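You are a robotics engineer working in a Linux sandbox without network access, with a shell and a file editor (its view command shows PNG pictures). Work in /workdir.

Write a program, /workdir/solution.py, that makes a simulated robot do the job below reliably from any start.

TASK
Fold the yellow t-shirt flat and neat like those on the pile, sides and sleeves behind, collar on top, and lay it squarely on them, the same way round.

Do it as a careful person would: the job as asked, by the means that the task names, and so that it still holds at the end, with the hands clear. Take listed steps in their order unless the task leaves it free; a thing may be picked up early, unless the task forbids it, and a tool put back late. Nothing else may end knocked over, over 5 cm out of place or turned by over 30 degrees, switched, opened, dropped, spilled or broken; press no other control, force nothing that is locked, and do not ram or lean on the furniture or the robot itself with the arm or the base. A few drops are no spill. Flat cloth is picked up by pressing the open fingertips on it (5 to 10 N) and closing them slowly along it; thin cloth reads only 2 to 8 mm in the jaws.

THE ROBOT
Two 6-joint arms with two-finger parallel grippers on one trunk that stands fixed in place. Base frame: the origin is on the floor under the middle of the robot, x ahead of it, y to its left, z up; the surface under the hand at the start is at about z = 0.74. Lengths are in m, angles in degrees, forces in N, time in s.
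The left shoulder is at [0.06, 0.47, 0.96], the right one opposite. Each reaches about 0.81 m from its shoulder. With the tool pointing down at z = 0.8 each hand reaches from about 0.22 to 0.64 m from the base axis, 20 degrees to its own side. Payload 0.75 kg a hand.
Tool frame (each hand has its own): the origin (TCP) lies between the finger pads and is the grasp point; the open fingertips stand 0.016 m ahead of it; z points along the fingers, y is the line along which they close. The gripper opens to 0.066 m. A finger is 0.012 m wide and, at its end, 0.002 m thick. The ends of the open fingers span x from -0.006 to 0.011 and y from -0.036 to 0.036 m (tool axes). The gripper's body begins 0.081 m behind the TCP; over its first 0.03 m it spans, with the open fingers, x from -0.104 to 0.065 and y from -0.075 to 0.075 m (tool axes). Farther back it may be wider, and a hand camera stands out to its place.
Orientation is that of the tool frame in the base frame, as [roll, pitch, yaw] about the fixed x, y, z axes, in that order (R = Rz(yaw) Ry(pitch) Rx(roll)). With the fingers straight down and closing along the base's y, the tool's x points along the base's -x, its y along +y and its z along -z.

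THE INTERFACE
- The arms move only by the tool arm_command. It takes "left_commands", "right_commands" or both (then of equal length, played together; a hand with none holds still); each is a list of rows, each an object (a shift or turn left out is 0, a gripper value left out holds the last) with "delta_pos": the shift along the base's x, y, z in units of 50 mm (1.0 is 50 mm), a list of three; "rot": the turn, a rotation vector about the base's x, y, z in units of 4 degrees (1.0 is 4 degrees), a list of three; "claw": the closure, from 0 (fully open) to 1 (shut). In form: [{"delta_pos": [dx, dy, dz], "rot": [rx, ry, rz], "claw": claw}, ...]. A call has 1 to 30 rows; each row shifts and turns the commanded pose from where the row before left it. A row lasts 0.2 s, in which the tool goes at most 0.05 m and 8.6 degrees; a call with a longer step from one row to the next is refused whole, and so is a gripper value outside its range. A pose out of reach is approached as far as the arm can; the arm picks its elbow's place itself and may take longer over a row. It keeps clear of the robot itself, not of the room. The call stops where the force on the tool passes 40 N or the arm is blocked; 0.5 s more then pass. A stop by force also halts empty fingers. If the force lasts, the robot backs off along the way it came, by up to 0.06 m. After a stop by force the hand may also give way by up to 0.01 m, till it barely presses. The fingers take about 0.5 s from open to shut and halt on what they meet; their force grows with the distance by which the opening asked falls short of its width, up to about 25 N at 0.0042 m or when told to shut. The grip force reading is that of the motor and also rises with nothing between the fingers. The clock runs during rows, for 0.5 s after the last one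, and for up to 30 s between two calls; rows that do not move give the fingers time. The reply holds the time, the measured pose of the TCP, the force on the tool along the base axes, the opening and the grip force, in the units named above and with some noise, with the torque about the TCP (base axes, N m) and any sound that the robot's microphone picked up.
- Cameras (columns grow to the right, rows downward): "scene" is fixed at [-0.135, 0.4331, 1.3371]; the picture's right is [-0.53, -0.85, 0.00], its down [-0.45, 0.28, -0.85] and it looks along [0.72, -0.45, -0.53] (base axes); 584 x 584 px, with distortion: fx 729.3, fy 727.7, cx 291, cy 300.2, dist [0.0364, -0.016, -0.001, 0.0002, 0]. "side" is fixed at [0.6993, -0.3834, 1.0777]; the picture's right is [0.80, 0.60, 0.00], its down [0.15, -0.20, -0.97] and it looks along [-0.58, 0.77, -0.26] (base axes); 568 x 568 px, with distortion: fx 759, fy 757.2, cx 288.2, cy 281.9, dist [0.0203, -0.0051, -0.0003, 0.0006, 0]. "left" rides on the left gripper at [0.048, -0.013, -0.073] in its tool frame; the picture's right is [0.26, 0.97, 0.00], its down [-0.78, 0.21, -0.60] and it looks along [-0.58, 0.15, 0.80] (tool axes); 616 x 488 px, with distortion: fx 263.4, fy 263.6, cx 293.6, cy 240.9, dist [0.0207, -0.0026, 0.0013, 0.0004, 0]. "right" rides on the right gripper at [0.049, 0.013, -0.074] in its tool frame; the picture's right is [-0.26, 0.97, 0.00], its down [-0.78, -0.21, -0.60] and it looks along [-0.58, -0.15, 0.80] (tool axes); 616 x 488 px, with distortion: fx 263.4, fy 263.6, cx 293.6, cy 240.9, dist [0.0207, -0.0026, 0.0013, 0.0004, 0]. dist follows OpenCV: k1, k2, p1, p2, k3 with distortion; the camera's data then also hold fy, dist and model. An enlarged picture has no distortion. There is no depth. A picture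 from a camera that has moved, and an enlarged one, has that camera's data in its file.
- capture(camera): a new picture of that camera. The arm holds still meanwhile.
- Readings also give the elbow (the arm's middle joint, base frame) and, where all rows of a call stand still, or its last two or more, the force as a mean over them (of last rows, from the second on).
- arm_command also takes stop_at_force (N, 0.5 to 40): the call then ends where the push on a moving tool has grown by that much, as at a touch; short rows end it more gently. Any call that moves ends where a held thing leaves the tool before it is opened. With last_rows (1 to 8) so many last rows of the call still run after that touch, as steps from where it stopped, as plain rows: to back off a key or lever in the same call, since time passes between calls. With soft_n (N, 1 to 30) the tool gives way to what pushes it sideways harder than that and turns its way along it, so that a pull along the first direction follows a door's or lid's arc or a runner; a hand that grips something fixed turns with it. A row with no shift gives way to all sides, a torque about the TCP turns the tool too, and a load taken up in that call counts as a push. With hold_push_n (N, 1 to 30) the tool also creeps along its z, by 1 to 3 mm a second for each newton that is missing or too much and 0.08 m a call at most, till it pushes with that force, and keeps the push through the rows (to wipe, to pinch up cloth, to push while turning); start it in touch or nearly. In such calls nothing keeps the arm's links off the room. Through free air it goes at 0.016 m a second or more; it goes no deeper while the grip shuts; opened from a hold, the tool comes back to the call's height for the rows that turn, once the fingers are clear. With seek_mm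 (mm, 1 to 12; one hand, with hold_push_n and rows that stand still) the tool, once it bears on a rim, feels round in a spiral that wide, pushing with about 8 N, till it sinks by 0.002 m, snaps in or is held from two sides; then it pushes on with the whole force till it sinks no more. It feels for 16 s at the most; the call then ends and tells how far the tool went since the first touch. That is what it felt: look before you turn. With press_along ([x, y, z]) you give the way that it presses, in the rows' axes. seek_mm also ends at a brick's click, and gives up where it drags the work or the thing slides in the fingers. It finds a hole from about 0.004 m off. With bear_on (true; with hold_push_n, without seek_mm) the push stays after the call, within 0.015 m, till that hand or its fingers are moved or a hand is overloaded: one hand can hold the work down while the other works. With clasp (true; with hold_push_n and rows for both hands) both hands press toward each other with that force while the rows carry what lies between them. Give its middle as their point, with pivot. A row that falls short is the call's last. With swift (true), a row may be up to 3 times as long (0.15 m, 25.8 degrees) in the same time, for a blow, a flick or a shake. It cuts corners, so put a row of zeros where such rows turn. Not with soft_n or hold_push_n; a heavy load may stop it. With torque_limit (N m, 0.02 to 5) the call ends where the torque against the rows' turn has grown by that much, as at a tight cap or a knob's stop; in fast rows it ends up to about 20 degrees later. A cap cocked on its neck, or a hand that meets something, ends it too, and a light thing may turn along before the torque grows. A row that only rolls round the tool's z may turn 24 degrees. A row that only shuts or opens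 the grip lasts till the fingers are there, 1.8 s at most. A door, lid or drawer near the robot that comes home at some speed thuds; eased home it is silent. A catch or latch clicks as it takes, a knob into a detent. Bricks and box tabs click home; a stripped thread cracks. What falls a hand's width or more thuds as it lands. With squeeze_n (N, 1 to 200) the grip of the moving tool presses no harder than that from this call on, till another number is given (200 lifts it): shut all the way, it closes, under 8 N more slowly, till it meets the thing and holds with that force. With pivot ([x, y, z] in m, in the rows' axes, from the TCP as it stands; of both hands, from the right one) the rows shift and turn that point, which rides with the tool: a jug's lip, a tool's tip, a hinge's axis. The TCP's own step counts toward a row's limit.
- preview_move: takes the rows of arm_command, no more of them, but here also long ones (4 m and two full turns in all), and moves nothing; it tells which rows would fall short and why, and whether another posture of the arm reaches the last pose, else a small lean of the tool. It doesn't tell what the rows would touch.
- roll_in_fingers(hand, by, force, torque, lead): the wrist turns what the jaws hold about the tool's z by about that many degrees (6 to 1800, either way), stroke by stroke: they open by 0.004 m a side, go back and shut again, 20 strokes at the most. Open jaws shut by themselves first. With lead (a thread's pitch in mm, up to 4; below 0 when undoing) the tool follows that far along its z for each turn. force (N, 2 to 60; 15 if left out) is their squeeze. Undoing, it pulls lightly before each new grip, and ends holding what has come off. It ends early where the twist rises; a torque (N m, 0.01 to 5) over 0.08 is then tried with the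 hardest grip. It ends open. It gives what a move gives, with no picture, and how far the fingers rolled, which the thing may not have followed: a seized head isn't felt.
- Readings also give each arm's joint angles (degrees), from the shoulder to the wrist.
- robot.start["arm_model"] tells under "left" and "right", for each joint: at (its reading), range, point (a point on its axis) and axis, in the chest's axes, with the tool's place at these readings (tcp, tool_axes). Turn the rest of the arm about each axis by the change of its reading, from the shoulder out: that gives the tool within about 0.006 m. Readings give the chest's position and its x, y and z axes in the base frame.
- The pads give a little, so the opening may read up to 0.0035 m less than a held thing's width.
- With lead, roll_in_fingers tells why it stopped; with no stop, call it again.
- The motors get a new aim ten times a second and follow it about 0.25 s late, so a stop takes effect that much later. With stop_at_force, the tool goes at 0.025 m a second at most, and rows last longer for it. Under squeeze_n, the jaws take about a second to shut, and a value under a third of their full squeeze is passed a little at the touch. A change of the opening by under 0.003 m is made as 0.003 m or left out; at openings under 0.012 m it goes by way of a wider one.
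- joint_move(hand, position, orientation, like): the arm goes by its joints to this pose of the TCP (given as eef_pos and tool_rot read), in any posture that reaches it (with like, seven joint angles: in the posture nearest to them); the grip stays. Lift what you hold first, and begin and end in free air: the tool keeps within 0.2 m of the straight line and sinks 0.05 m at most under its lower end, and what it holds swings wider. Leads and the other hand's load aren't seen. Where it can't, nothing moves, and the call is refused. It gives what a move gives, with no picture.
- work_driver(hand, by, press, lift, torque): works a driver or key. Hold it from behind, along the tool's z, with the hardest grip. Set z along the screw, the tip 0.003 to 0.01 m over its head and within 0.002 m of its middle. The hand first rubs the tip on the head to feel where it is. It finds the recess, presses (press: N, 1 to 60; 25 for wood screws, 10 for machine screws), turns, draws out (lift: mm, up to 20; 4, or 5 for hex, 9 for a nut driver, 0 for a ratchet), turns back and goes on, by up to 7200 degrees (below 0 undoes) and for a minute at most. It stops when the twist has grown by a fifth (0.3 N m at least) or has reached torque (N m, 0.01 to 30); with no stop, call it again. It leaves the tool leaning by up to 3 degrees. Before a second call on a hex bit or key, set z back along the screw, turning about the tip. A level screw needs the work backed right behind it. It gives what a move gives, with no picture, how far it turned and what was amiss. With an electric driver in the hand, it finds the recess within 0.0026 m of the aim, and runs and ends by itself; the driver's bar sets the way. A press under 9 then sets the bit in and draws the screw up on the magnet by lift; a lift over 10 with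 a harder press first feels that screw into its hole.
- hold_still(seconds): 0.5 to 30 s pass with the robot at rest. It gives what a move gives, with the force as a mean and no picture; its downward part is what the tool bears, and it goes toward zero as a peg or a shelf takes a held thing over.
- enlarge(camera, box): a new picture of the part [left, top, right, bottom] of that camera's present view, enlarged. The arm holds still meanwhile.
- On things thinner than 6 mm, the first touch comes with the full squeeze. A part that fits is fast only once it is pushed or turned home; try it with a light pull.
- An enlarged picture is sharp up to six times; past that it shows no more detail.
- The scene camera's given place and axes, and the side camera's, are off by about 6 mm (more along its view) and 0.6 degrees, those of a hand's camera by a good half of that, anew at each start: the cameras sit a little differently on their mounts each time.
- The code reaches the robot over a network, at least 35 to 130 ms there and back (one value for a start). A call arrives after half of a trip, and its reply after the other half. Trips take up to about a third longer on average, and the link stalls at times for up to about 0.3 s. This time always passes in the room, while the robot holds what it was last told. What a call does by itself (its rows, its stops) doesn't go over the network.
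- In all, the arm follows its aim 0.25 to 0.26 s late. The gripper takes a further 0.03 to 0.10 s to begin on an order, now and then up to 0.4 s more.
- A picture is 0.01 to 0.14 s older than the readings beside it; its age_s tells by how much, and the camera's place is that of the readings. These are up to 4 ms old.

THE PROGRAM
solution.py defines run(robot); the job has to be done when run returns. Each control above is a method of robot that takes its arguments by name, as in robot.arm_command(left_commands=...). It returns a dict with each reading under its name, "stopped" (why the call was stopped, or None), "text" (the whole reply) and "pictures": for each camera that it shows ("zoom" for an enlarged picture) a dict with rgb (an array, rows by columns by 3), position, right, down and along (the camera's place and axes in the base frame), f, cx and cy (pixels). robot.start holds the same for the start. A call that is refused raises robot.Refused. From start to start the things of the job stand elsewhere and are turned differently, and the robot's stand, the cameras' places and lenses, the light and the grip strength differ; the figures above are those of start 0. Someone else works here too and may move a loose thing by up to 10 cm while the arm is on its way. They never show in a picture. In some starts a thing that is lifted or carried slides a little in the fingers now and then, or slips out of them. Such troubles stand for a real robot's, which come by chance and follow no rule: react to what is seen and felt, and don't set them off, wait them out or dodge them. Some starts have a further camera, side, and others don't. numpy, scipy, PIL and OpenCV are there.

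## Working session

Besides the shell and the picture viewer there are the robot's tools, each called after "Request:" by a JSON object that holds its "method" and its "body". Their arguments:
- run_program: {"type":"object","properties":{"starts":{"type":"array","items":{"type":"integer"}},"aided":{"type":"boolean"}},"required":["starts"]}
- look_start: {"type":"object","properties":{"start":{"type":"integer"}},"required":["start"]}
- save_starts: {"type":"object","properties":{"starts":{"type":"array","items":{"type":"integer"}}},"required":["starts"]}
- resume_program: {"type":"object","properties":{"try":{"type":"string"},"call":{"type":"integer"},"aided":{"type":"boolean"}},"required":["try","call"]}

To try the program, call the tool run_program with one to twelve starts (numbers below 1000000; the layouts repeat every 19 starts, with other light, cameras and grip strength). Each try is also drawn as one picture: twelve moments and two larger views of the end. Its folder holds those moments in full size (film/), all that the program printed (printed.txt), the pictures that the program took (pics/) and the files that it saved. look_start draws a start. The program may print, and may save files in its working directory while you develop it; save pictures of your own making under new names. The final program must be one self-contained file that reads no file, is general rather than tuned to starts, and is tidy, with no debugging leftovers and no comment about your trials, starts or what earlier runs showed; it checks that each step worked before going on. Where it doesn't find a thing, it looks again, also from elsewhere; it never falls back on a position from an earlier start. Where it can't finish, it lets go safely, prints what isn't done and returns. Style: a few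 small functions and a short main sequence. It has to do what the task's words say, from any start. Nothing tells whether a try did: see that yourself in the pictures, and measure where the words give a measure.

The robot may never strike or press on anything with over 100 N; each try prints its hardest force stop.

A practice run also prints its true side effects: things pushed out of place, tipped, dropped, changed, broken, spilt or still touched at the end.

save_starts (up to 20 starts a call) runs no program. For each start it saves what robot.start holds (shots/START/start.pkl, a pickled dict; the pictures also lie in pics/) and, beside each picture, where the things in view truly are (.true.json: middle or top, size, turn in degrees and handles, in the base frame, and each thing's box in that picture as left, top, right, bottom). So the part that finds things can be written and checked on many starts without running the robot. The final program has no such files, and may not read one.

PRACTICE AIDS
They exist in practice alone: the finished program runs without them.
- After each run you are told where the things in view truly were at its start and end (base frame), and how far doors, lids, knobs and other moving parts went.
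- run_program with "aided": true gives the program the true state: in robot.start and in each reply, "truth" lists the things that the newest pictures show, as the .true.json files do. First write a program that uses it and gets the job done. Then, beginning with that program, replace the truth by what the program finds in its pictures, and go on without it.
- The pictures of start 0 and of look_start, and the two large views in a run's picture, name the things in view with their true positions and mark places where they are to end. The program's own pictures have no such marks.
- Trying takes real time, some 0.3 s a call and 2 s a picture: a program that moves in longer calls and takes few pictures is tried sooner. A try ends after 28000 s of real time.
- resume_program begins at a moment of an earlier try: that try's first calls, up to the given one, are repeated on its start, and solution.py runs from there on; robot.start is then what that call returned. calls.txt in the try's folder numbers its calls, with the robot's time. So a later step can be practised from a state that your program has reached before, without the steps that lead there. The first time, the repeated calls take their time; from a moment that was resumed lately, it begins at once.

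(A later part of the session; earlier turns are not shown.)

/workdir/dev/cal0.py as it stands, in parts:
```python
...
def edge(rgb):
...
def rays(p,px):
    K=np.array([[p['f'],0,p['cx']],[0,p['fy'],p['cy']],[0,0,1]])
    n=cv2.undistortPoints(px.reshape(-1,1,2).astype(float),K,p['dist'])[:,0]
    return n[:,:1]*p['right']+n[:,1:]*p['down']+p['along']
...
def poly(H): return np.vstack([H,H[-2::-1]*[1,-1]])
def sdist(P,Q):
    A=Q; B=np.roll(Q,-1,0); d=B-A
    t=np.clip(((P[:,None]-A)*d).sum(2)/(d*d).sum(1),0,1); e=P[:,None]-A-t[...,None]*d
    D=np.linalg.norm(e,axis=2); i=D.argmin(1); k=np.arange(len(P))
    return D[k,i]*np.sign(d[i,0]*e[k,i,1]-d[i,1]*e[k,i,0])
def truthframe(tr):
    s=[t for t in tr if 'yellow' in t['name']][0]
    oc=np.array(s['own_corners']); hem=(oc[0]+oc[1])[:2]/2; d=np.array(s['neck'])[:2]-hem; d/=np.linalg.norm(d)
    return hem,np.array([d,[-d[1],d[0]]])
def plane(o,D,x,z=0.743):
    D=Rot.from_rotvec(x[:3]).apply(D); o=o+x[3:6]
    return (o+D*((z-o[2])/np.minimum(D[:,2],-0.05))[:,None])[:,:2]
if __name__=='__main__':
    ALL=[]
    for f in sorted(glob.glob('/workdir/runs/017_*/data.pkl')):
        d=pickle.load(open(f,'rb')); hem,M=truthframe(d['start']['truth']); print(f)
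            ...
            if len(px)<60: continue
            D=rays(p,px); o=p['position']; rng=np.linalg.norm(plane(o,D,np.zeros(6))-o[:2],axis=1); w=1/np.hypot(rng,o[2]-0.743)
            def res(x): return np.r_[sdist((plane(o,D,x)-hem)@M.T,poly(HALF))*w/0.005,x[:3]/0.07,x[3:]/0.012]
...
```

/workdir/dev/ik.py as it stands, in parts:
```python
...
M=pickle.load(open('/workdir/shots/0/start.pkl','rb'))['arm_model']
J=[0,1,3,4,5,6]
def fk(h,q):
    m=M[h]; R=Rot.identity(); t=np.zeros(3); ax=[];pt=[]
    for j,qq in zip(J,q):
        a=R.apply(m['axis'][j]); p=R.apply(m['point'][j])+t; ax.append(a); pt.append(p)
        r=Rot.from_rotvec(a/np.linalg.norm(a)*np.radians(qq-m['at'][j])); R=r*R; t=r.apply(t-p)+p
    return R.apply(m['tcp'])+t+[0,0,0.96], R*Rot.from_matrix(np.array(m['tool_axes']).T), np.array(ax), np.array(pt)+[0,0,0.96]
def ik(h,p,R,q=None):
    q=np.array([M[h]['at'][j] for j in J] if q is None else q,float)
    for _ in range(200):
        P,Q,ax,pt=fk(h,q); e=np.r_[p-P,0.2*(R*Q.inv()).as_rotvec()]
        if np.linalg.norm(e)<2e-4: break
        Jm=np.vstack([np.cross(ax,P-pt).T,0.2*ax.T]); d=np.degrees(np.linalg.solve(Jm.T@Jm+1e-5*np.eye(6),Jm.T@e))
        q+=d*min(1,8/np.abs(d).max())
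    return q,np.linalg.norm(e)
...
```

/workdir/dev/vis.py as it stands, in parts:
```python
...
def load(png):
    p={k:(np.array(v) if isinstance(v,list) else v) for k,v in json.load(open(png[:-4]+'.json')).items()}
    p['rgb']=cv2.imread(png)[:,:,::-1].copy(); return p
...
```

View /workdir/pics/m.png

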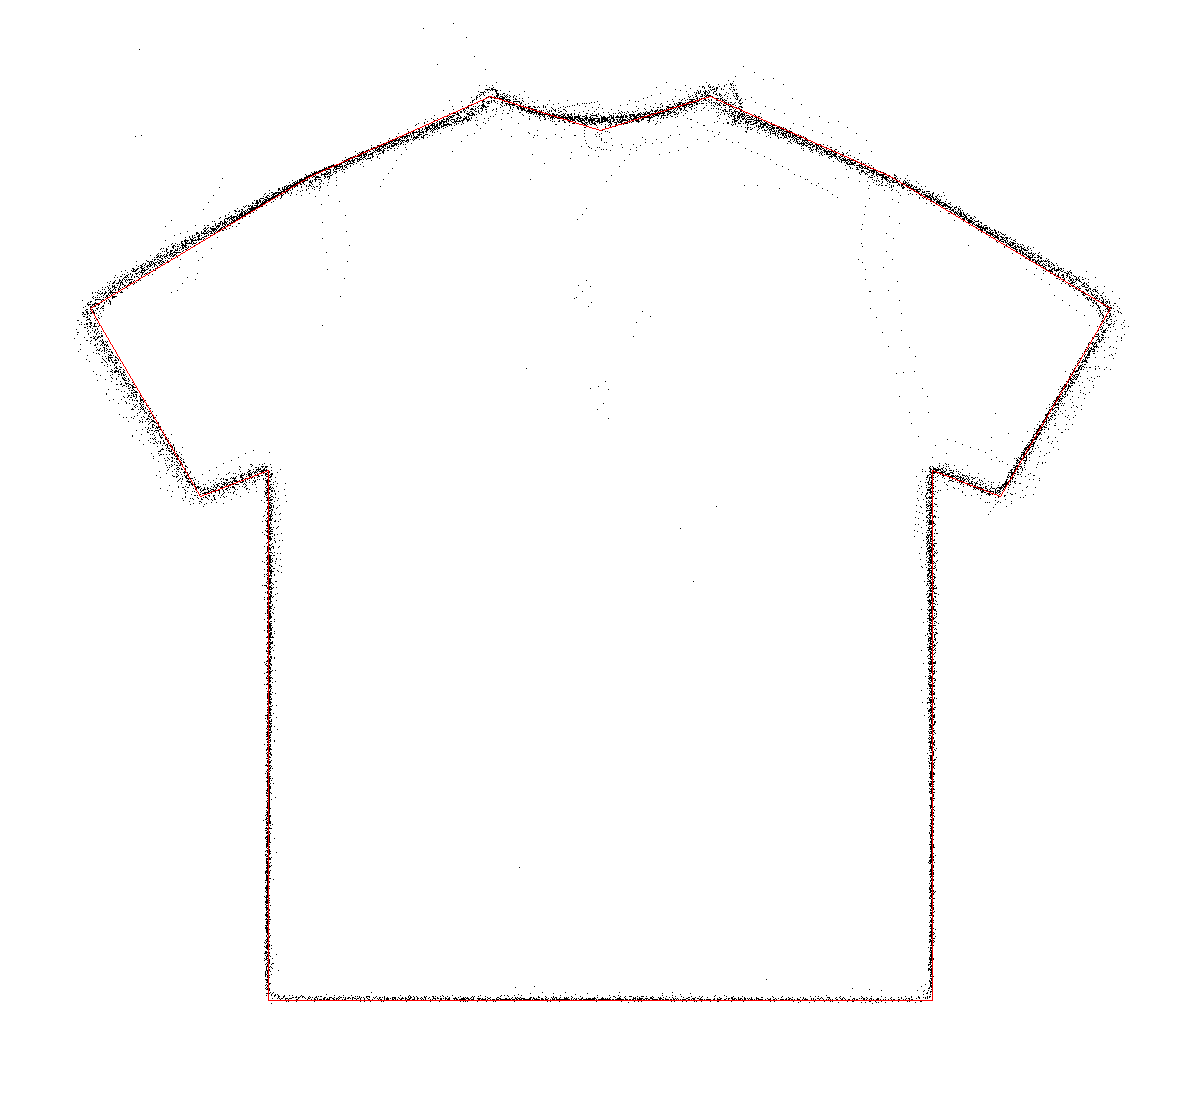

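```bash
cd /workdir/dev; cat > cal1.py <<'E'
from cal0 import *
import ik
from scipy.sparse import lil_matrix
H0=np.array([(0,0.166),(0.265,0.166),(0.252,0.20),(0.346,0.255),(0.410,0.147),(0.444,0.066),(0.453,0.056),(0.443,0.03),(0.440,0.0)])
S=[];G=[]
for f in sorted(glob.glob('/workdir/runs/017_*/data.pkl')):
    d=pickle.load(open(f,'rb')); hem,M=truthframe(d['start']['truth'])
    for h in ('left','right'):
        G.append((f.split('/')[3],h))
        for s in d['shots']:
            if s['hand']!=h: continue
            p=s['pic']; px=edge(s['rgb'])
            if len(px)<150: continue
            px=px[::max(1,len(px)//90)]
            D=rays(p,px); o=p['position']; P=plane(o,D,np.zeros(6)); k=np.abs(sdist((P-hem)@M.T,poly(H0)))<0.06
            D=D[k];P=P[k]; w=1/np.hypot(np.linalg.norm(P-o[:2],axis=1),o[2]-0.743)
            q=np.array(s['q'])[ik.J]; _,_,ax,pt=ik.fk(h,q)
            S.append(dict(g=len(G)-1,tag=s['tag'],D=D,o=o,w=w,hem=hem,M=M,ax=ax,pt=pt,R=Rot.from_euler('xyz',s['rot'],degrees=True),q=q,tcp=np.array(s['pos']),al=p['along'],cam=np.array([p['right'],p['down'],p['along']])))
nT=H0.size; nG=12; 
def pose(s,g,e):
    w=s['ax'].T@g[:6]+s['cam'].T@g[6:9]+e[:3]
    t=(np.cross(s['ax'],s['o']-s['pt'])*g[:6,None]).sum(0)+s['cam'].T@g[9:12]+e[3:]
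    return np.r_[w,t]
SG=np.r_[np.radians([1,1,1,2,2,2]),np.radians([.4,.4,.4]),.003,.003,.008]; SE=np.r_[np.radians([.5]*3),[.002]*3]
def unpack(x):
    H=H0+x[:nT].reshape(-1,2)*0.01; H[-1,1]=0
    return H,x[nT:nT+nG*len(G)].reshape(-1,nG),x[nT+nG*len(G):].reshape(-1,6)
def res(x):
    H,g,e=unpack(x); Q=poly(H); o=[]
    for i,s in enumerate(S):
        r=sdist((plane(s['o'],s['D'],pose(s,g[s['g']]*SG,e[i]*SE))-s['hem'])@s['M'].T,Q)*s['w']/0.006
        o.append(r/(1+r*r/4)**0.25)
    return np.concatenate(o+[x])
N=nT+nG*len(G)+6*len(S); m=sum(len(s['D']) for s in S); A=lil_matrix((m+N,N),dtype=int); k=0
for i,s in enumerate(S):
    n=len(s['D']); A[k:k+n,:nT]=1; A[k:k+n,nT+nG*s['g']:nT+nG*s['g']+nG]=1; j=nT+nG*len(G)+6*i; A[k:k+n,j:j+6]=1; k+=n
for j in range(N): A[m+j,j]=1
if __name__=='__main__':
    from scipy.optimize._numdiff import approx_derivative,group_columns
    from scipy.sparse import csr_matrix
    A=csr_matrix(A); gr=group_columns(A); x=np.zeros(N)
    for it in range(25):
        r=res(x); J=approx_derivative(res,x,method='2-point',abs_step=1e-4,sparsity=(A,gr)); Hs=(J.T@J).toarray()
        x-=np.linalg.solve(Hs+np.eye(N)*(30*0.6**it),J.T@r)
    print('cost',(r[:m]**2).mean())
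    H,g,e=unpack(x); np.set_printoptions(precision=4); print(H); np.set_printoptions(precision=1)
    for k,gg in zip(G,g): gg=gg*SG; print(k,np.degrees(gg[:6]),np.degrees(gg[6:9]),gg[9:]*1000)
    e=e*SE; print('shot rms',np.degrees(e[:,:3]).std(0).round(2),e[:,3:].std(0)*1000)
    for h in ('left','right'):
        for t in 'ABCDEFGHI':
            k=[i for i,s in enumerate(S) if s['tag']==t and G[s['g']][1]==h]
            if k: print(h,t,np.degrees(e[k,:3]).mean(0),e[k,3:].mean(0)*1000,'sd',np.degrees(e[k,:3]).std(0),e[k,3:].std(0)*1000)
    pickle.dump((H,g*SG,e,G),open('cal1.pkl','wb'))
E
time python cal1.py
```

```text
cost 0.6758238727774475
[[0.0022 0.1639]
 [0.2609 0.1641]
 [0.2453 0.2   ]
 [0.3389 0.2605]
 [0.3955 0.1645]
 [0.4354 0.063 ]
 [0.4463 0.0544]
 [0.4358 0.0334]
 [0.4315 0.    ]]
('017_start0', 'left') [-0.6 -0.2  0.4  2.  -0.3  3.9] [-0.2  0.1 -0.1] [-0.5  0.7 -5.7]
('017_start0', 'right') [ 0.4  0.1  0.5 -0.4 -1.   0.5] [ 0.1 -0.1 -0. ] [-0.5  0.5 -5.6]
('017_start11', 'left') [-0.7 -0.5  1.2  2.2 -2.   1.3] [ 0.3 -0.2 -0.2] [1.1 4.2 4.1]
('017_start11', 'right') [ 1.8  0.8 -1.  -4.1  1.1  1.5] [-0.6 -0.4 -0.3] [ 1.7 -0.8  0.3]
('017_start14', 'left') [-0.4  0.2  0.5  1.  -0.3  2.6] [-0.   0.2 -0. ] [0.5 2.1 4.7]
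('017_start14', 'right') [ 1.   0.3  0.3 -1.6 -2.3  3.4] [-0.3  0.1  0.3] [-1.5 -2.4  7.9]
('017_start18', 'left') [ 1.  -0.   0.4 -2.2 -1.2 -0.7] [-0.2  0.2  0.2] [-0.9  1.8  0.3]
('017_start18', 'right') [ 0.2  0.6  0.4  1.  -2.4 -1.5] [-0.   0.3  0.1] [ 1.1  0.4 -0.8]
('017_start4', 'left') [ 1.1  0.7 -0.3 -2.8 -0.1  1.9] [ 0.3  0.  -0. ] [-2.4  4.6  7.7]
('017_start4', 'right') [ 0.3  0.9  0.3 -0.9 -2.4  0.6] [0.1 0.1 0.2] [-2.1 -1.8  5.8]
('017_start8', 'left') [-0.4  0.8 -0.4  0.5  2.   0.2] [ 0.2 -0.1 -0.1] [-0.6  4.4 -0.4]
('017_start8', 'right') [-0.3 -0.3  0.6  2.5 -2.2  1.3] [-0.2  0.2  0.2] [-0.1 -2.2  2. ]
shot rms [0.4 0.4 0.5] [1.2 1.3 1.5]
left A [ 0.2 -0.1 -0.1] [ 0.6  0.2 -1. ] sd [0.1 0.  0.1] [0.2 0.1 0.5]
left B [0.1 0.1 0.1] [ 0.6 -0.9 -1.9] sd [0.1 0.1 0.1] [0.5 0.5 1. ]
left C [-0.1  0.   0.1] [ 0.2 -0.3 -1.3] sd [0.1 0.1 0.1] [0.3 0.5 0.9]
left D [-0.   0.1 -0.1] [ 0.  -0.9 -0.6] sd [0.1 0.1 0.1] [0.5 0.9 0.6]
left E [ 0.2 -0.3  0. ] [0.4 1.3 1. ] sd [0.1 0.1 0.1] [1.  1.1 0.5]
left F [-0.4  0.6 -0.4] [-1.1  0.2  2.9] sd [0.2 0.2 0.1] [0.3 1.  0.3]
left G [-0.3 -0.5  0.2] [ 0.4 -0.3  1.2] sd [0.6 0.1 0.2] [0.6 0.9 1.1]
left H [ 0.  -0.1 -0.1] [0.9 0.2 0.1] sd [0.1 0.  0.1] [0.4 0.3 0.7]
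right A [-0.1 -0.1  0.1] [ 1.   0.3 -0.8] sd [0.2 0.1 0.1] [0.1 0.3 1. ]
right B [-0.2  0.  -0.1] [ 0.2  0.5 -1. ] sd [0.1 0.1 0.2] [0.3 0.6 0.6]
right C [-0.2 -0.1  0. ] [ 0.3  0.8 -2. ] sd [0.4 0.1 0.2] [0.4 0.6 0.8]
right D [-0.1 -0.4  0.1] [-0.3  1.   1.4] sd [0.3 0.3 0.3] [1.  0.5 0.6]
right E [-0.   0.1  0.2] [-0.7 -0.1  1.2] sd [0.1 0.2 0.2] [0.9 0.8 1.1]
right F [ 0.  -0.8  0.3] [-1.5  1.5  0.4] sd [0.4 0.3 0.5] [2.9 0.6 1.4]
right G [ 0.9  0.1 -1.2] [ 0.4 -3.3  0.9] sd [1.  0.3 1.5] [2.1 2.2 1.1]
right H [0.1 0.2 0.3] [-0.5  0.3 -0.1] sd [0.1 0.1 0.2] [0.3 0.2 0.2]
right I [0.  0.5 0.3] [-0.5  0.6 -0.3] sd [0.1 0.1 0.3] [0.5 0.8 0.3]
real	0m20.853s
user	0m20.712s
sys	0m0.199s
```

```bash
cd /workdir/dev; cat > cal2.py <<'E'
from cal1 import *
H,g,e,G=pickle.load(open('cal1.pkl','rb'))
for k in range(len(G)):
    o=[];w=[]
    for i,s in enumerate(S):
        if s['g']==k:
            o.append((np.cross(s['ax'],s['tcp']-s['pt'])*g[k,:6,None]).sum(0)*1000); w.append(np.degrees(s['ax'].T@g[k,:6]))
    print(G[k],'tcp err mean',np.mean(o,0),'sd',np.std(o,0),'rot mean',np.mean(w,0),'sd',np.std(w,0))
E
python cal2.py
```

```text
('017_start0', 'left') tcp err mean [-1.4802 -0.5484 -0.5676] sd [0.7068 0.9395 0.4408] rot mean [-1.4867  1.1961  4.5336] sd [0.7201 0.2183 0.6001]
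('017_start0', 'right') tcp err mean [ 0.2814  2.8111 -3.563 ] sd [1.5197 0.9585 0.2598] rot mean [-0.021  -0.5014 -0.124 ] sd [0.2149 0.0541 0.1332]
('017_start11', 'left') tcp err mean [ 0.6391 -2.6304 -2.0434] sd [1.4459 1.5341 0.9718] rot mean [-2.4661  0.2122  2.1221] sd [0.2696 0.4298 0.6345]
('017_start11', 'right') tcp err mean [-1.7797  1.3588 -2.4225] sd [2.3955 2.7699 1.545 ] rot mean [-3.1574 -1.8588 -0.0666] sd [0.5064 1.0809 0.8777]
('017_start14', 'left') tcp err mean [-0.4666  0.561  -3.9508] sd [0.6389 1.2215 0.6065] rot mean [-0.516   1.0577  3.0621] sd [0.5662 0.2029 0.3025]
('017_start14', 'right') tcp err mean [ 3.5813  6.0094 -3.4244] sd [2.5791 2.4835 0.885 ] rot mean [-0.0218 -1.9758 -2.535 ] sd [0.965  0.2797 0.4677]
('017_start18', 'left') tcp err mean [ 1.5883 -1.9839 -2.028 ] sd [0.8016 1.3047 0.8211] rot mean [ 1.1258 -1.8351 -1.6579] sd [0.5252 0.173  0.6752]
('017_start18', 'right') tcp err mean [ 2.6441  8.2044 -5.9427] sd [3.403  1.7128 0.7673] rot mean [ 1.4913 -0.6312  1.719 ] sd [0.2633 0.5193 0.2748]
('017_start4', 'left') tcp err mean [ 1.3747 -1.0031 -4.6254] sd [1.6906 1.4246 1.0716] rot mean [ 2.2585 -1.1852  0.633 ] sd [0.4326 0.5549 0.8136]
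('017_start4', 'right') tcp err mean [ 6.3262  4.6734 -8.439 ] sd [2.6316 2.5929 1.1141] rot mean [ 0.1401 -1.3304 -0.382 ] sd [0.5163 0.1096 0.2973]
('017_start8', 'left') tcp err mean [-2.7473  4.1521 -3.7252] sd [0.9105 0.9766 1.9319] rot mean [1.0276 2.0903 0.5249] sd [0.4598 0.2479 0.2394]
('017_start8', 'right') tcp err mean [ 0.3217  7.5298 -0.4735] sd [2.4917 0.6467 1.1544] rot mean [ 2.9194  0.294  -1.412 ] sd [0.2667 1.0009 0.5979]
```

```bash
cd /workdir/dev; cat > cal3.py <<'E'
import cal1
from cal1 import *
from scipy.optimize._numdiff import approx_derivative,group_columns
from scipy.sparse import csr_matrix
H0=np.array([(0,0.1664),(0.263,0.1664),(0.247,0.202),(0.342,0.263),(0.399,0.166),(0.439,0.064),(0.450,0.055),(0.439,0.033),(0.435,0.0)])
SG=np.r_[np.radians([1.5,1.5,2.5,2.5]),[.004]*3,.003,.003,.008,np.radians([.4,.4])]
def pose(s,g,e):
    w=s['ax'][[0,1,3,5]].T@g[:4]
    t=np.cross(w,s['o']-s['tcp'])+g[4:7]+s['cam'].T@g[7:10]+e[3:]
    return np.r_[w+e[:3]+s['cam'][:2].T@g[10:12],t]
def unpack(x):
    d=x[:nT].reshape(-1,2)*0.01; b=d[-1,1]; d=d.copy(); d[0]=0; d[1,1]=0; d[-1]=0
    return H0+d,x[nT:nT+nG*len(G)].reshape(-1,nG),x[nT+nG*len(G):].reshape(-1,6),b
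def res(x):
    H,g,e,b=unpack(x); Q=poly(H); o=[]
    for i,s in enumerate(S):
        r=(sdist((plane(s['o'],s['D'],pose(s,g[s['g']]*SG,e[i]*SE))-s['hem'])@s['M'].T,Q)*s['w']-b)/0.006
        o.append(r/(1+r*r/4)**0.25)
    return np.concatenate(o+[x])
A=csr_matrix(A); gr=group_columns(A); x=np.zeros(N)
for it in range(25):
    r=res(x); J=approx_derivative(res,x,method='2-point',abs_step=1e-4,sparsity=(A,gr)); Hs=(J.T@J).toarray()
    x-=np.linalg.solve(Hs+np.eye(N)*(30*0.6**it),J.T@r)
print('cost',(r[:m]**2).mean())
H,g,e,b=unpack(x); np.set_printoptions(precision=4); print(H.tolist(),'bias px',b*263); np.set_printoptions(precision=1)
for k,gg in zip(G,g): gg=gg*SG; print(k,np.degrees(gg[:4]),gg[4:7]*1000,gg[7:10]*1000)
e=e*SE; print('shot rms',np.degrees(e[:,:3]).std(0).round(2),e[:,3:].std(0)*1000)
pickle.dump((H,g*SG,e,G),open('cal3.pkl','wb'))
im=np.full((1100,1200,3),255,np.uint8); T=lambda P:np.c_[600-P[:,1]*2000,1000-P[:,0]*2000].astype(int)
for i,s in enumerate(S):
    for q in T((plane(s['o'],s['D'],pose(s,g[s['g']]*SG,e[i]))-s['hem'])@s['M'].T):
        if 0<=q[0]<1200 and 0<=q[1]<1100: im[q[1],q[0]]=0
cv2.polylines(im,[T(poly(H))],True,(0,0,255)); 
d=pickle.load(open('/workdir/runs/017_start0/data.pkl','rb')); s=[s for s in d['shots'] if s['tag']=='G' and s['hand']=='right'][0]; c=s['rgb'][:,:,::-1].copy()
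for q in edge(s['rgb']).round().astype(int): c[q[1],q[0]]=(255,0,0)
im[560:560+400,340:340+520]=cv2.resize(c[40:240,170:430],None,fx=2,fy=2,interpolation=0)
cv2.imwrite('/workdir/pics/m.png',im)
E
time python cal3.py
```

```text
cost 0.6902418915153862
[[0.0, 0.1664], [0.26117324672437603, 0.1664], [0.24565234321062035, 0.2026188543218141], [0.3406441091638683, 0.26406801586948225], [0.39770398290263226, 0.16794434231704478], [0.4387901561629657, 0.06416070982016411], [0.4499611341145913, 0.055589766718333135], [0.43890222428605885, 0.03317369174087608], [0.435, 0.0]] bias px -0.21833670609810196
('017_start0', 'left') [-0.7 -0.   2.   4. ] [-0.7  0.9  2.7] [-0.4  0.4 -7.3]
('017_start0', 'right') [ 0.4 -0.6 -0.6  0.6] [-0.9  1.3  0.6] [-1.6 -0.4 -5.7]
('017_start11', 'left') [-0.  -1.5  2.4  2.2] [-0.9  1.1  3.3] [-1.   4.   5.5]
('017_start11', 'right') [ 2.1  1.1 -4.4  1.7] [-0.1  1.9  1.2] [-1.4 -3.8 -2.5]
('017_start14', 'left') [0.1 0.5 1.1 3.2] [ 1.4  2.  -0.6] [1.7 0.5 3.3]
('017_start14', 'right') [ 0.7 -2.2 -1.9  3.5] [-0.8  3.9 -1.8] [-0.7 -0.2  7.5]
('017_start18', 'left') [ 1.  -0.8 -2.2 -0.7] [ 1.1 -0.7 -0.3] [-0.8  2.4 -2.1]
('017_start18', 'right') [ 0.9 -1.7  0.8 -0.7] [ 0.2  5.4 -1.5] [ 1.6 -0.4  0.3]
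('017_start4', 'left') [ 1.   0.6 -2.7  1.9] [ 5.  -1.1 -1.2] [-0.5  1.6  4.7]
('017_start4', 'right') [-0.  -1.6 -1.2  0.5] [ 1.   3.8 -2.1] [-2.5 -1.8  9.7]
('017_start8', 'left') [0.6 2.6 0.8 1.2] [3.2 3.5 0.1] [ 1.9  0.5 -4.2]
('017_start8', 'right') [-0.1 -2.1  2.4  1.8] [-2.4  4.1  0.9] [ 1.5 -0.5 -0.1]
shot rms [0.4 0.3 0.5] [1.5 1.3 1.3]
real	0m21.450s
user	0m21.084s
sys	0m0.310s
```

View /workdir/pics/m.png

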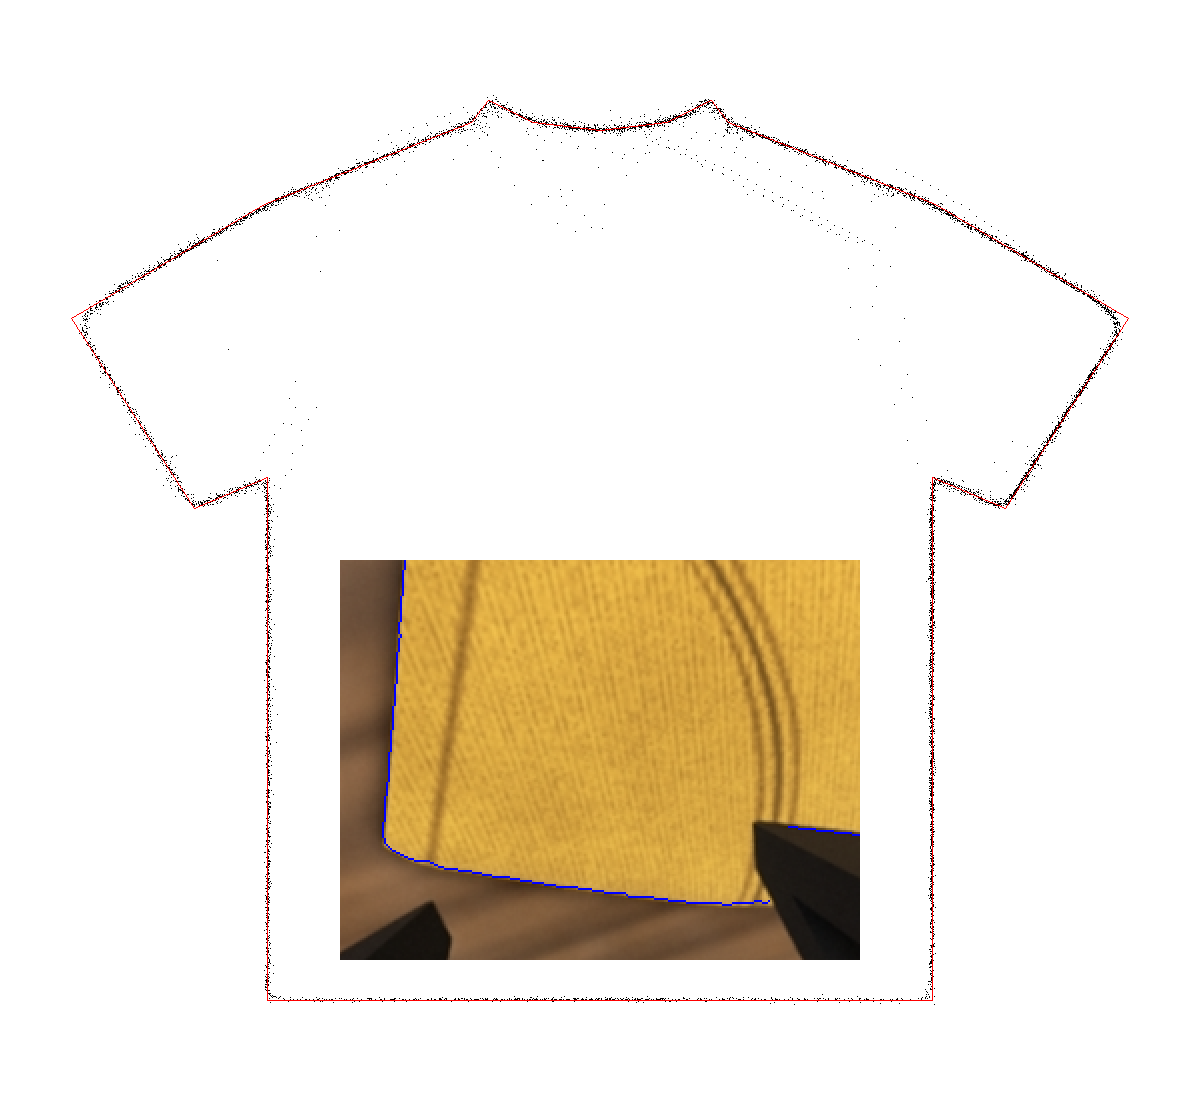

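```bash
cd /workdir/dev; python - <<'E'
import pickle,numpy as np,cv2
from cal0 import classes
acc=np.zeros((488,640))
for s in range(39):
    r=pickle.load(open(f'/workdir/shots/{s}/start.pkl','rb'))
    for h in ('left','right'):
        rgb=cv2.GaussianBlur(r['pictures'][h]['rgb'],(0,0),1); m=((rgb.max(2)<70)&(np.ptp(rgb,axis=2)<22)).astype(np.uint8)
        n,l,st,_=cv2.connectedComponentsWithStats(cv2.morphologyEx(m,cv2.MORPH_OPEN,np.ones((5,5))))
        m=np.isin(l,[i for i in range(1,n) if st[i,4]>3000 and st[i,1]>90])
        if h=='left': acc[:,:588]+=m[:,:588][:,::-1]
        else: acc[:,:616]+=m
im=cv2.applyColorMap((np.log1p(acc)/np.log1p(78)*255).astype(np.uint8),cv2.COLORMAP_JET)
for x in range(0,640,50): cv2.line(im,(x,0),(x,488),(128,128,128)); cv2.putText(im,str(x),(x,10),0,0.35,(255,255,255))
for y in range(0,488,50): cv2.line(im,(0,y),(640,y),(128,128,128)); cv2.putText(im,str(y),(0,y),0,0.35,(255,255,255))
cv2.imwrite('/workdir/pics/m.png',im)
E
```

```text
(no output)
```

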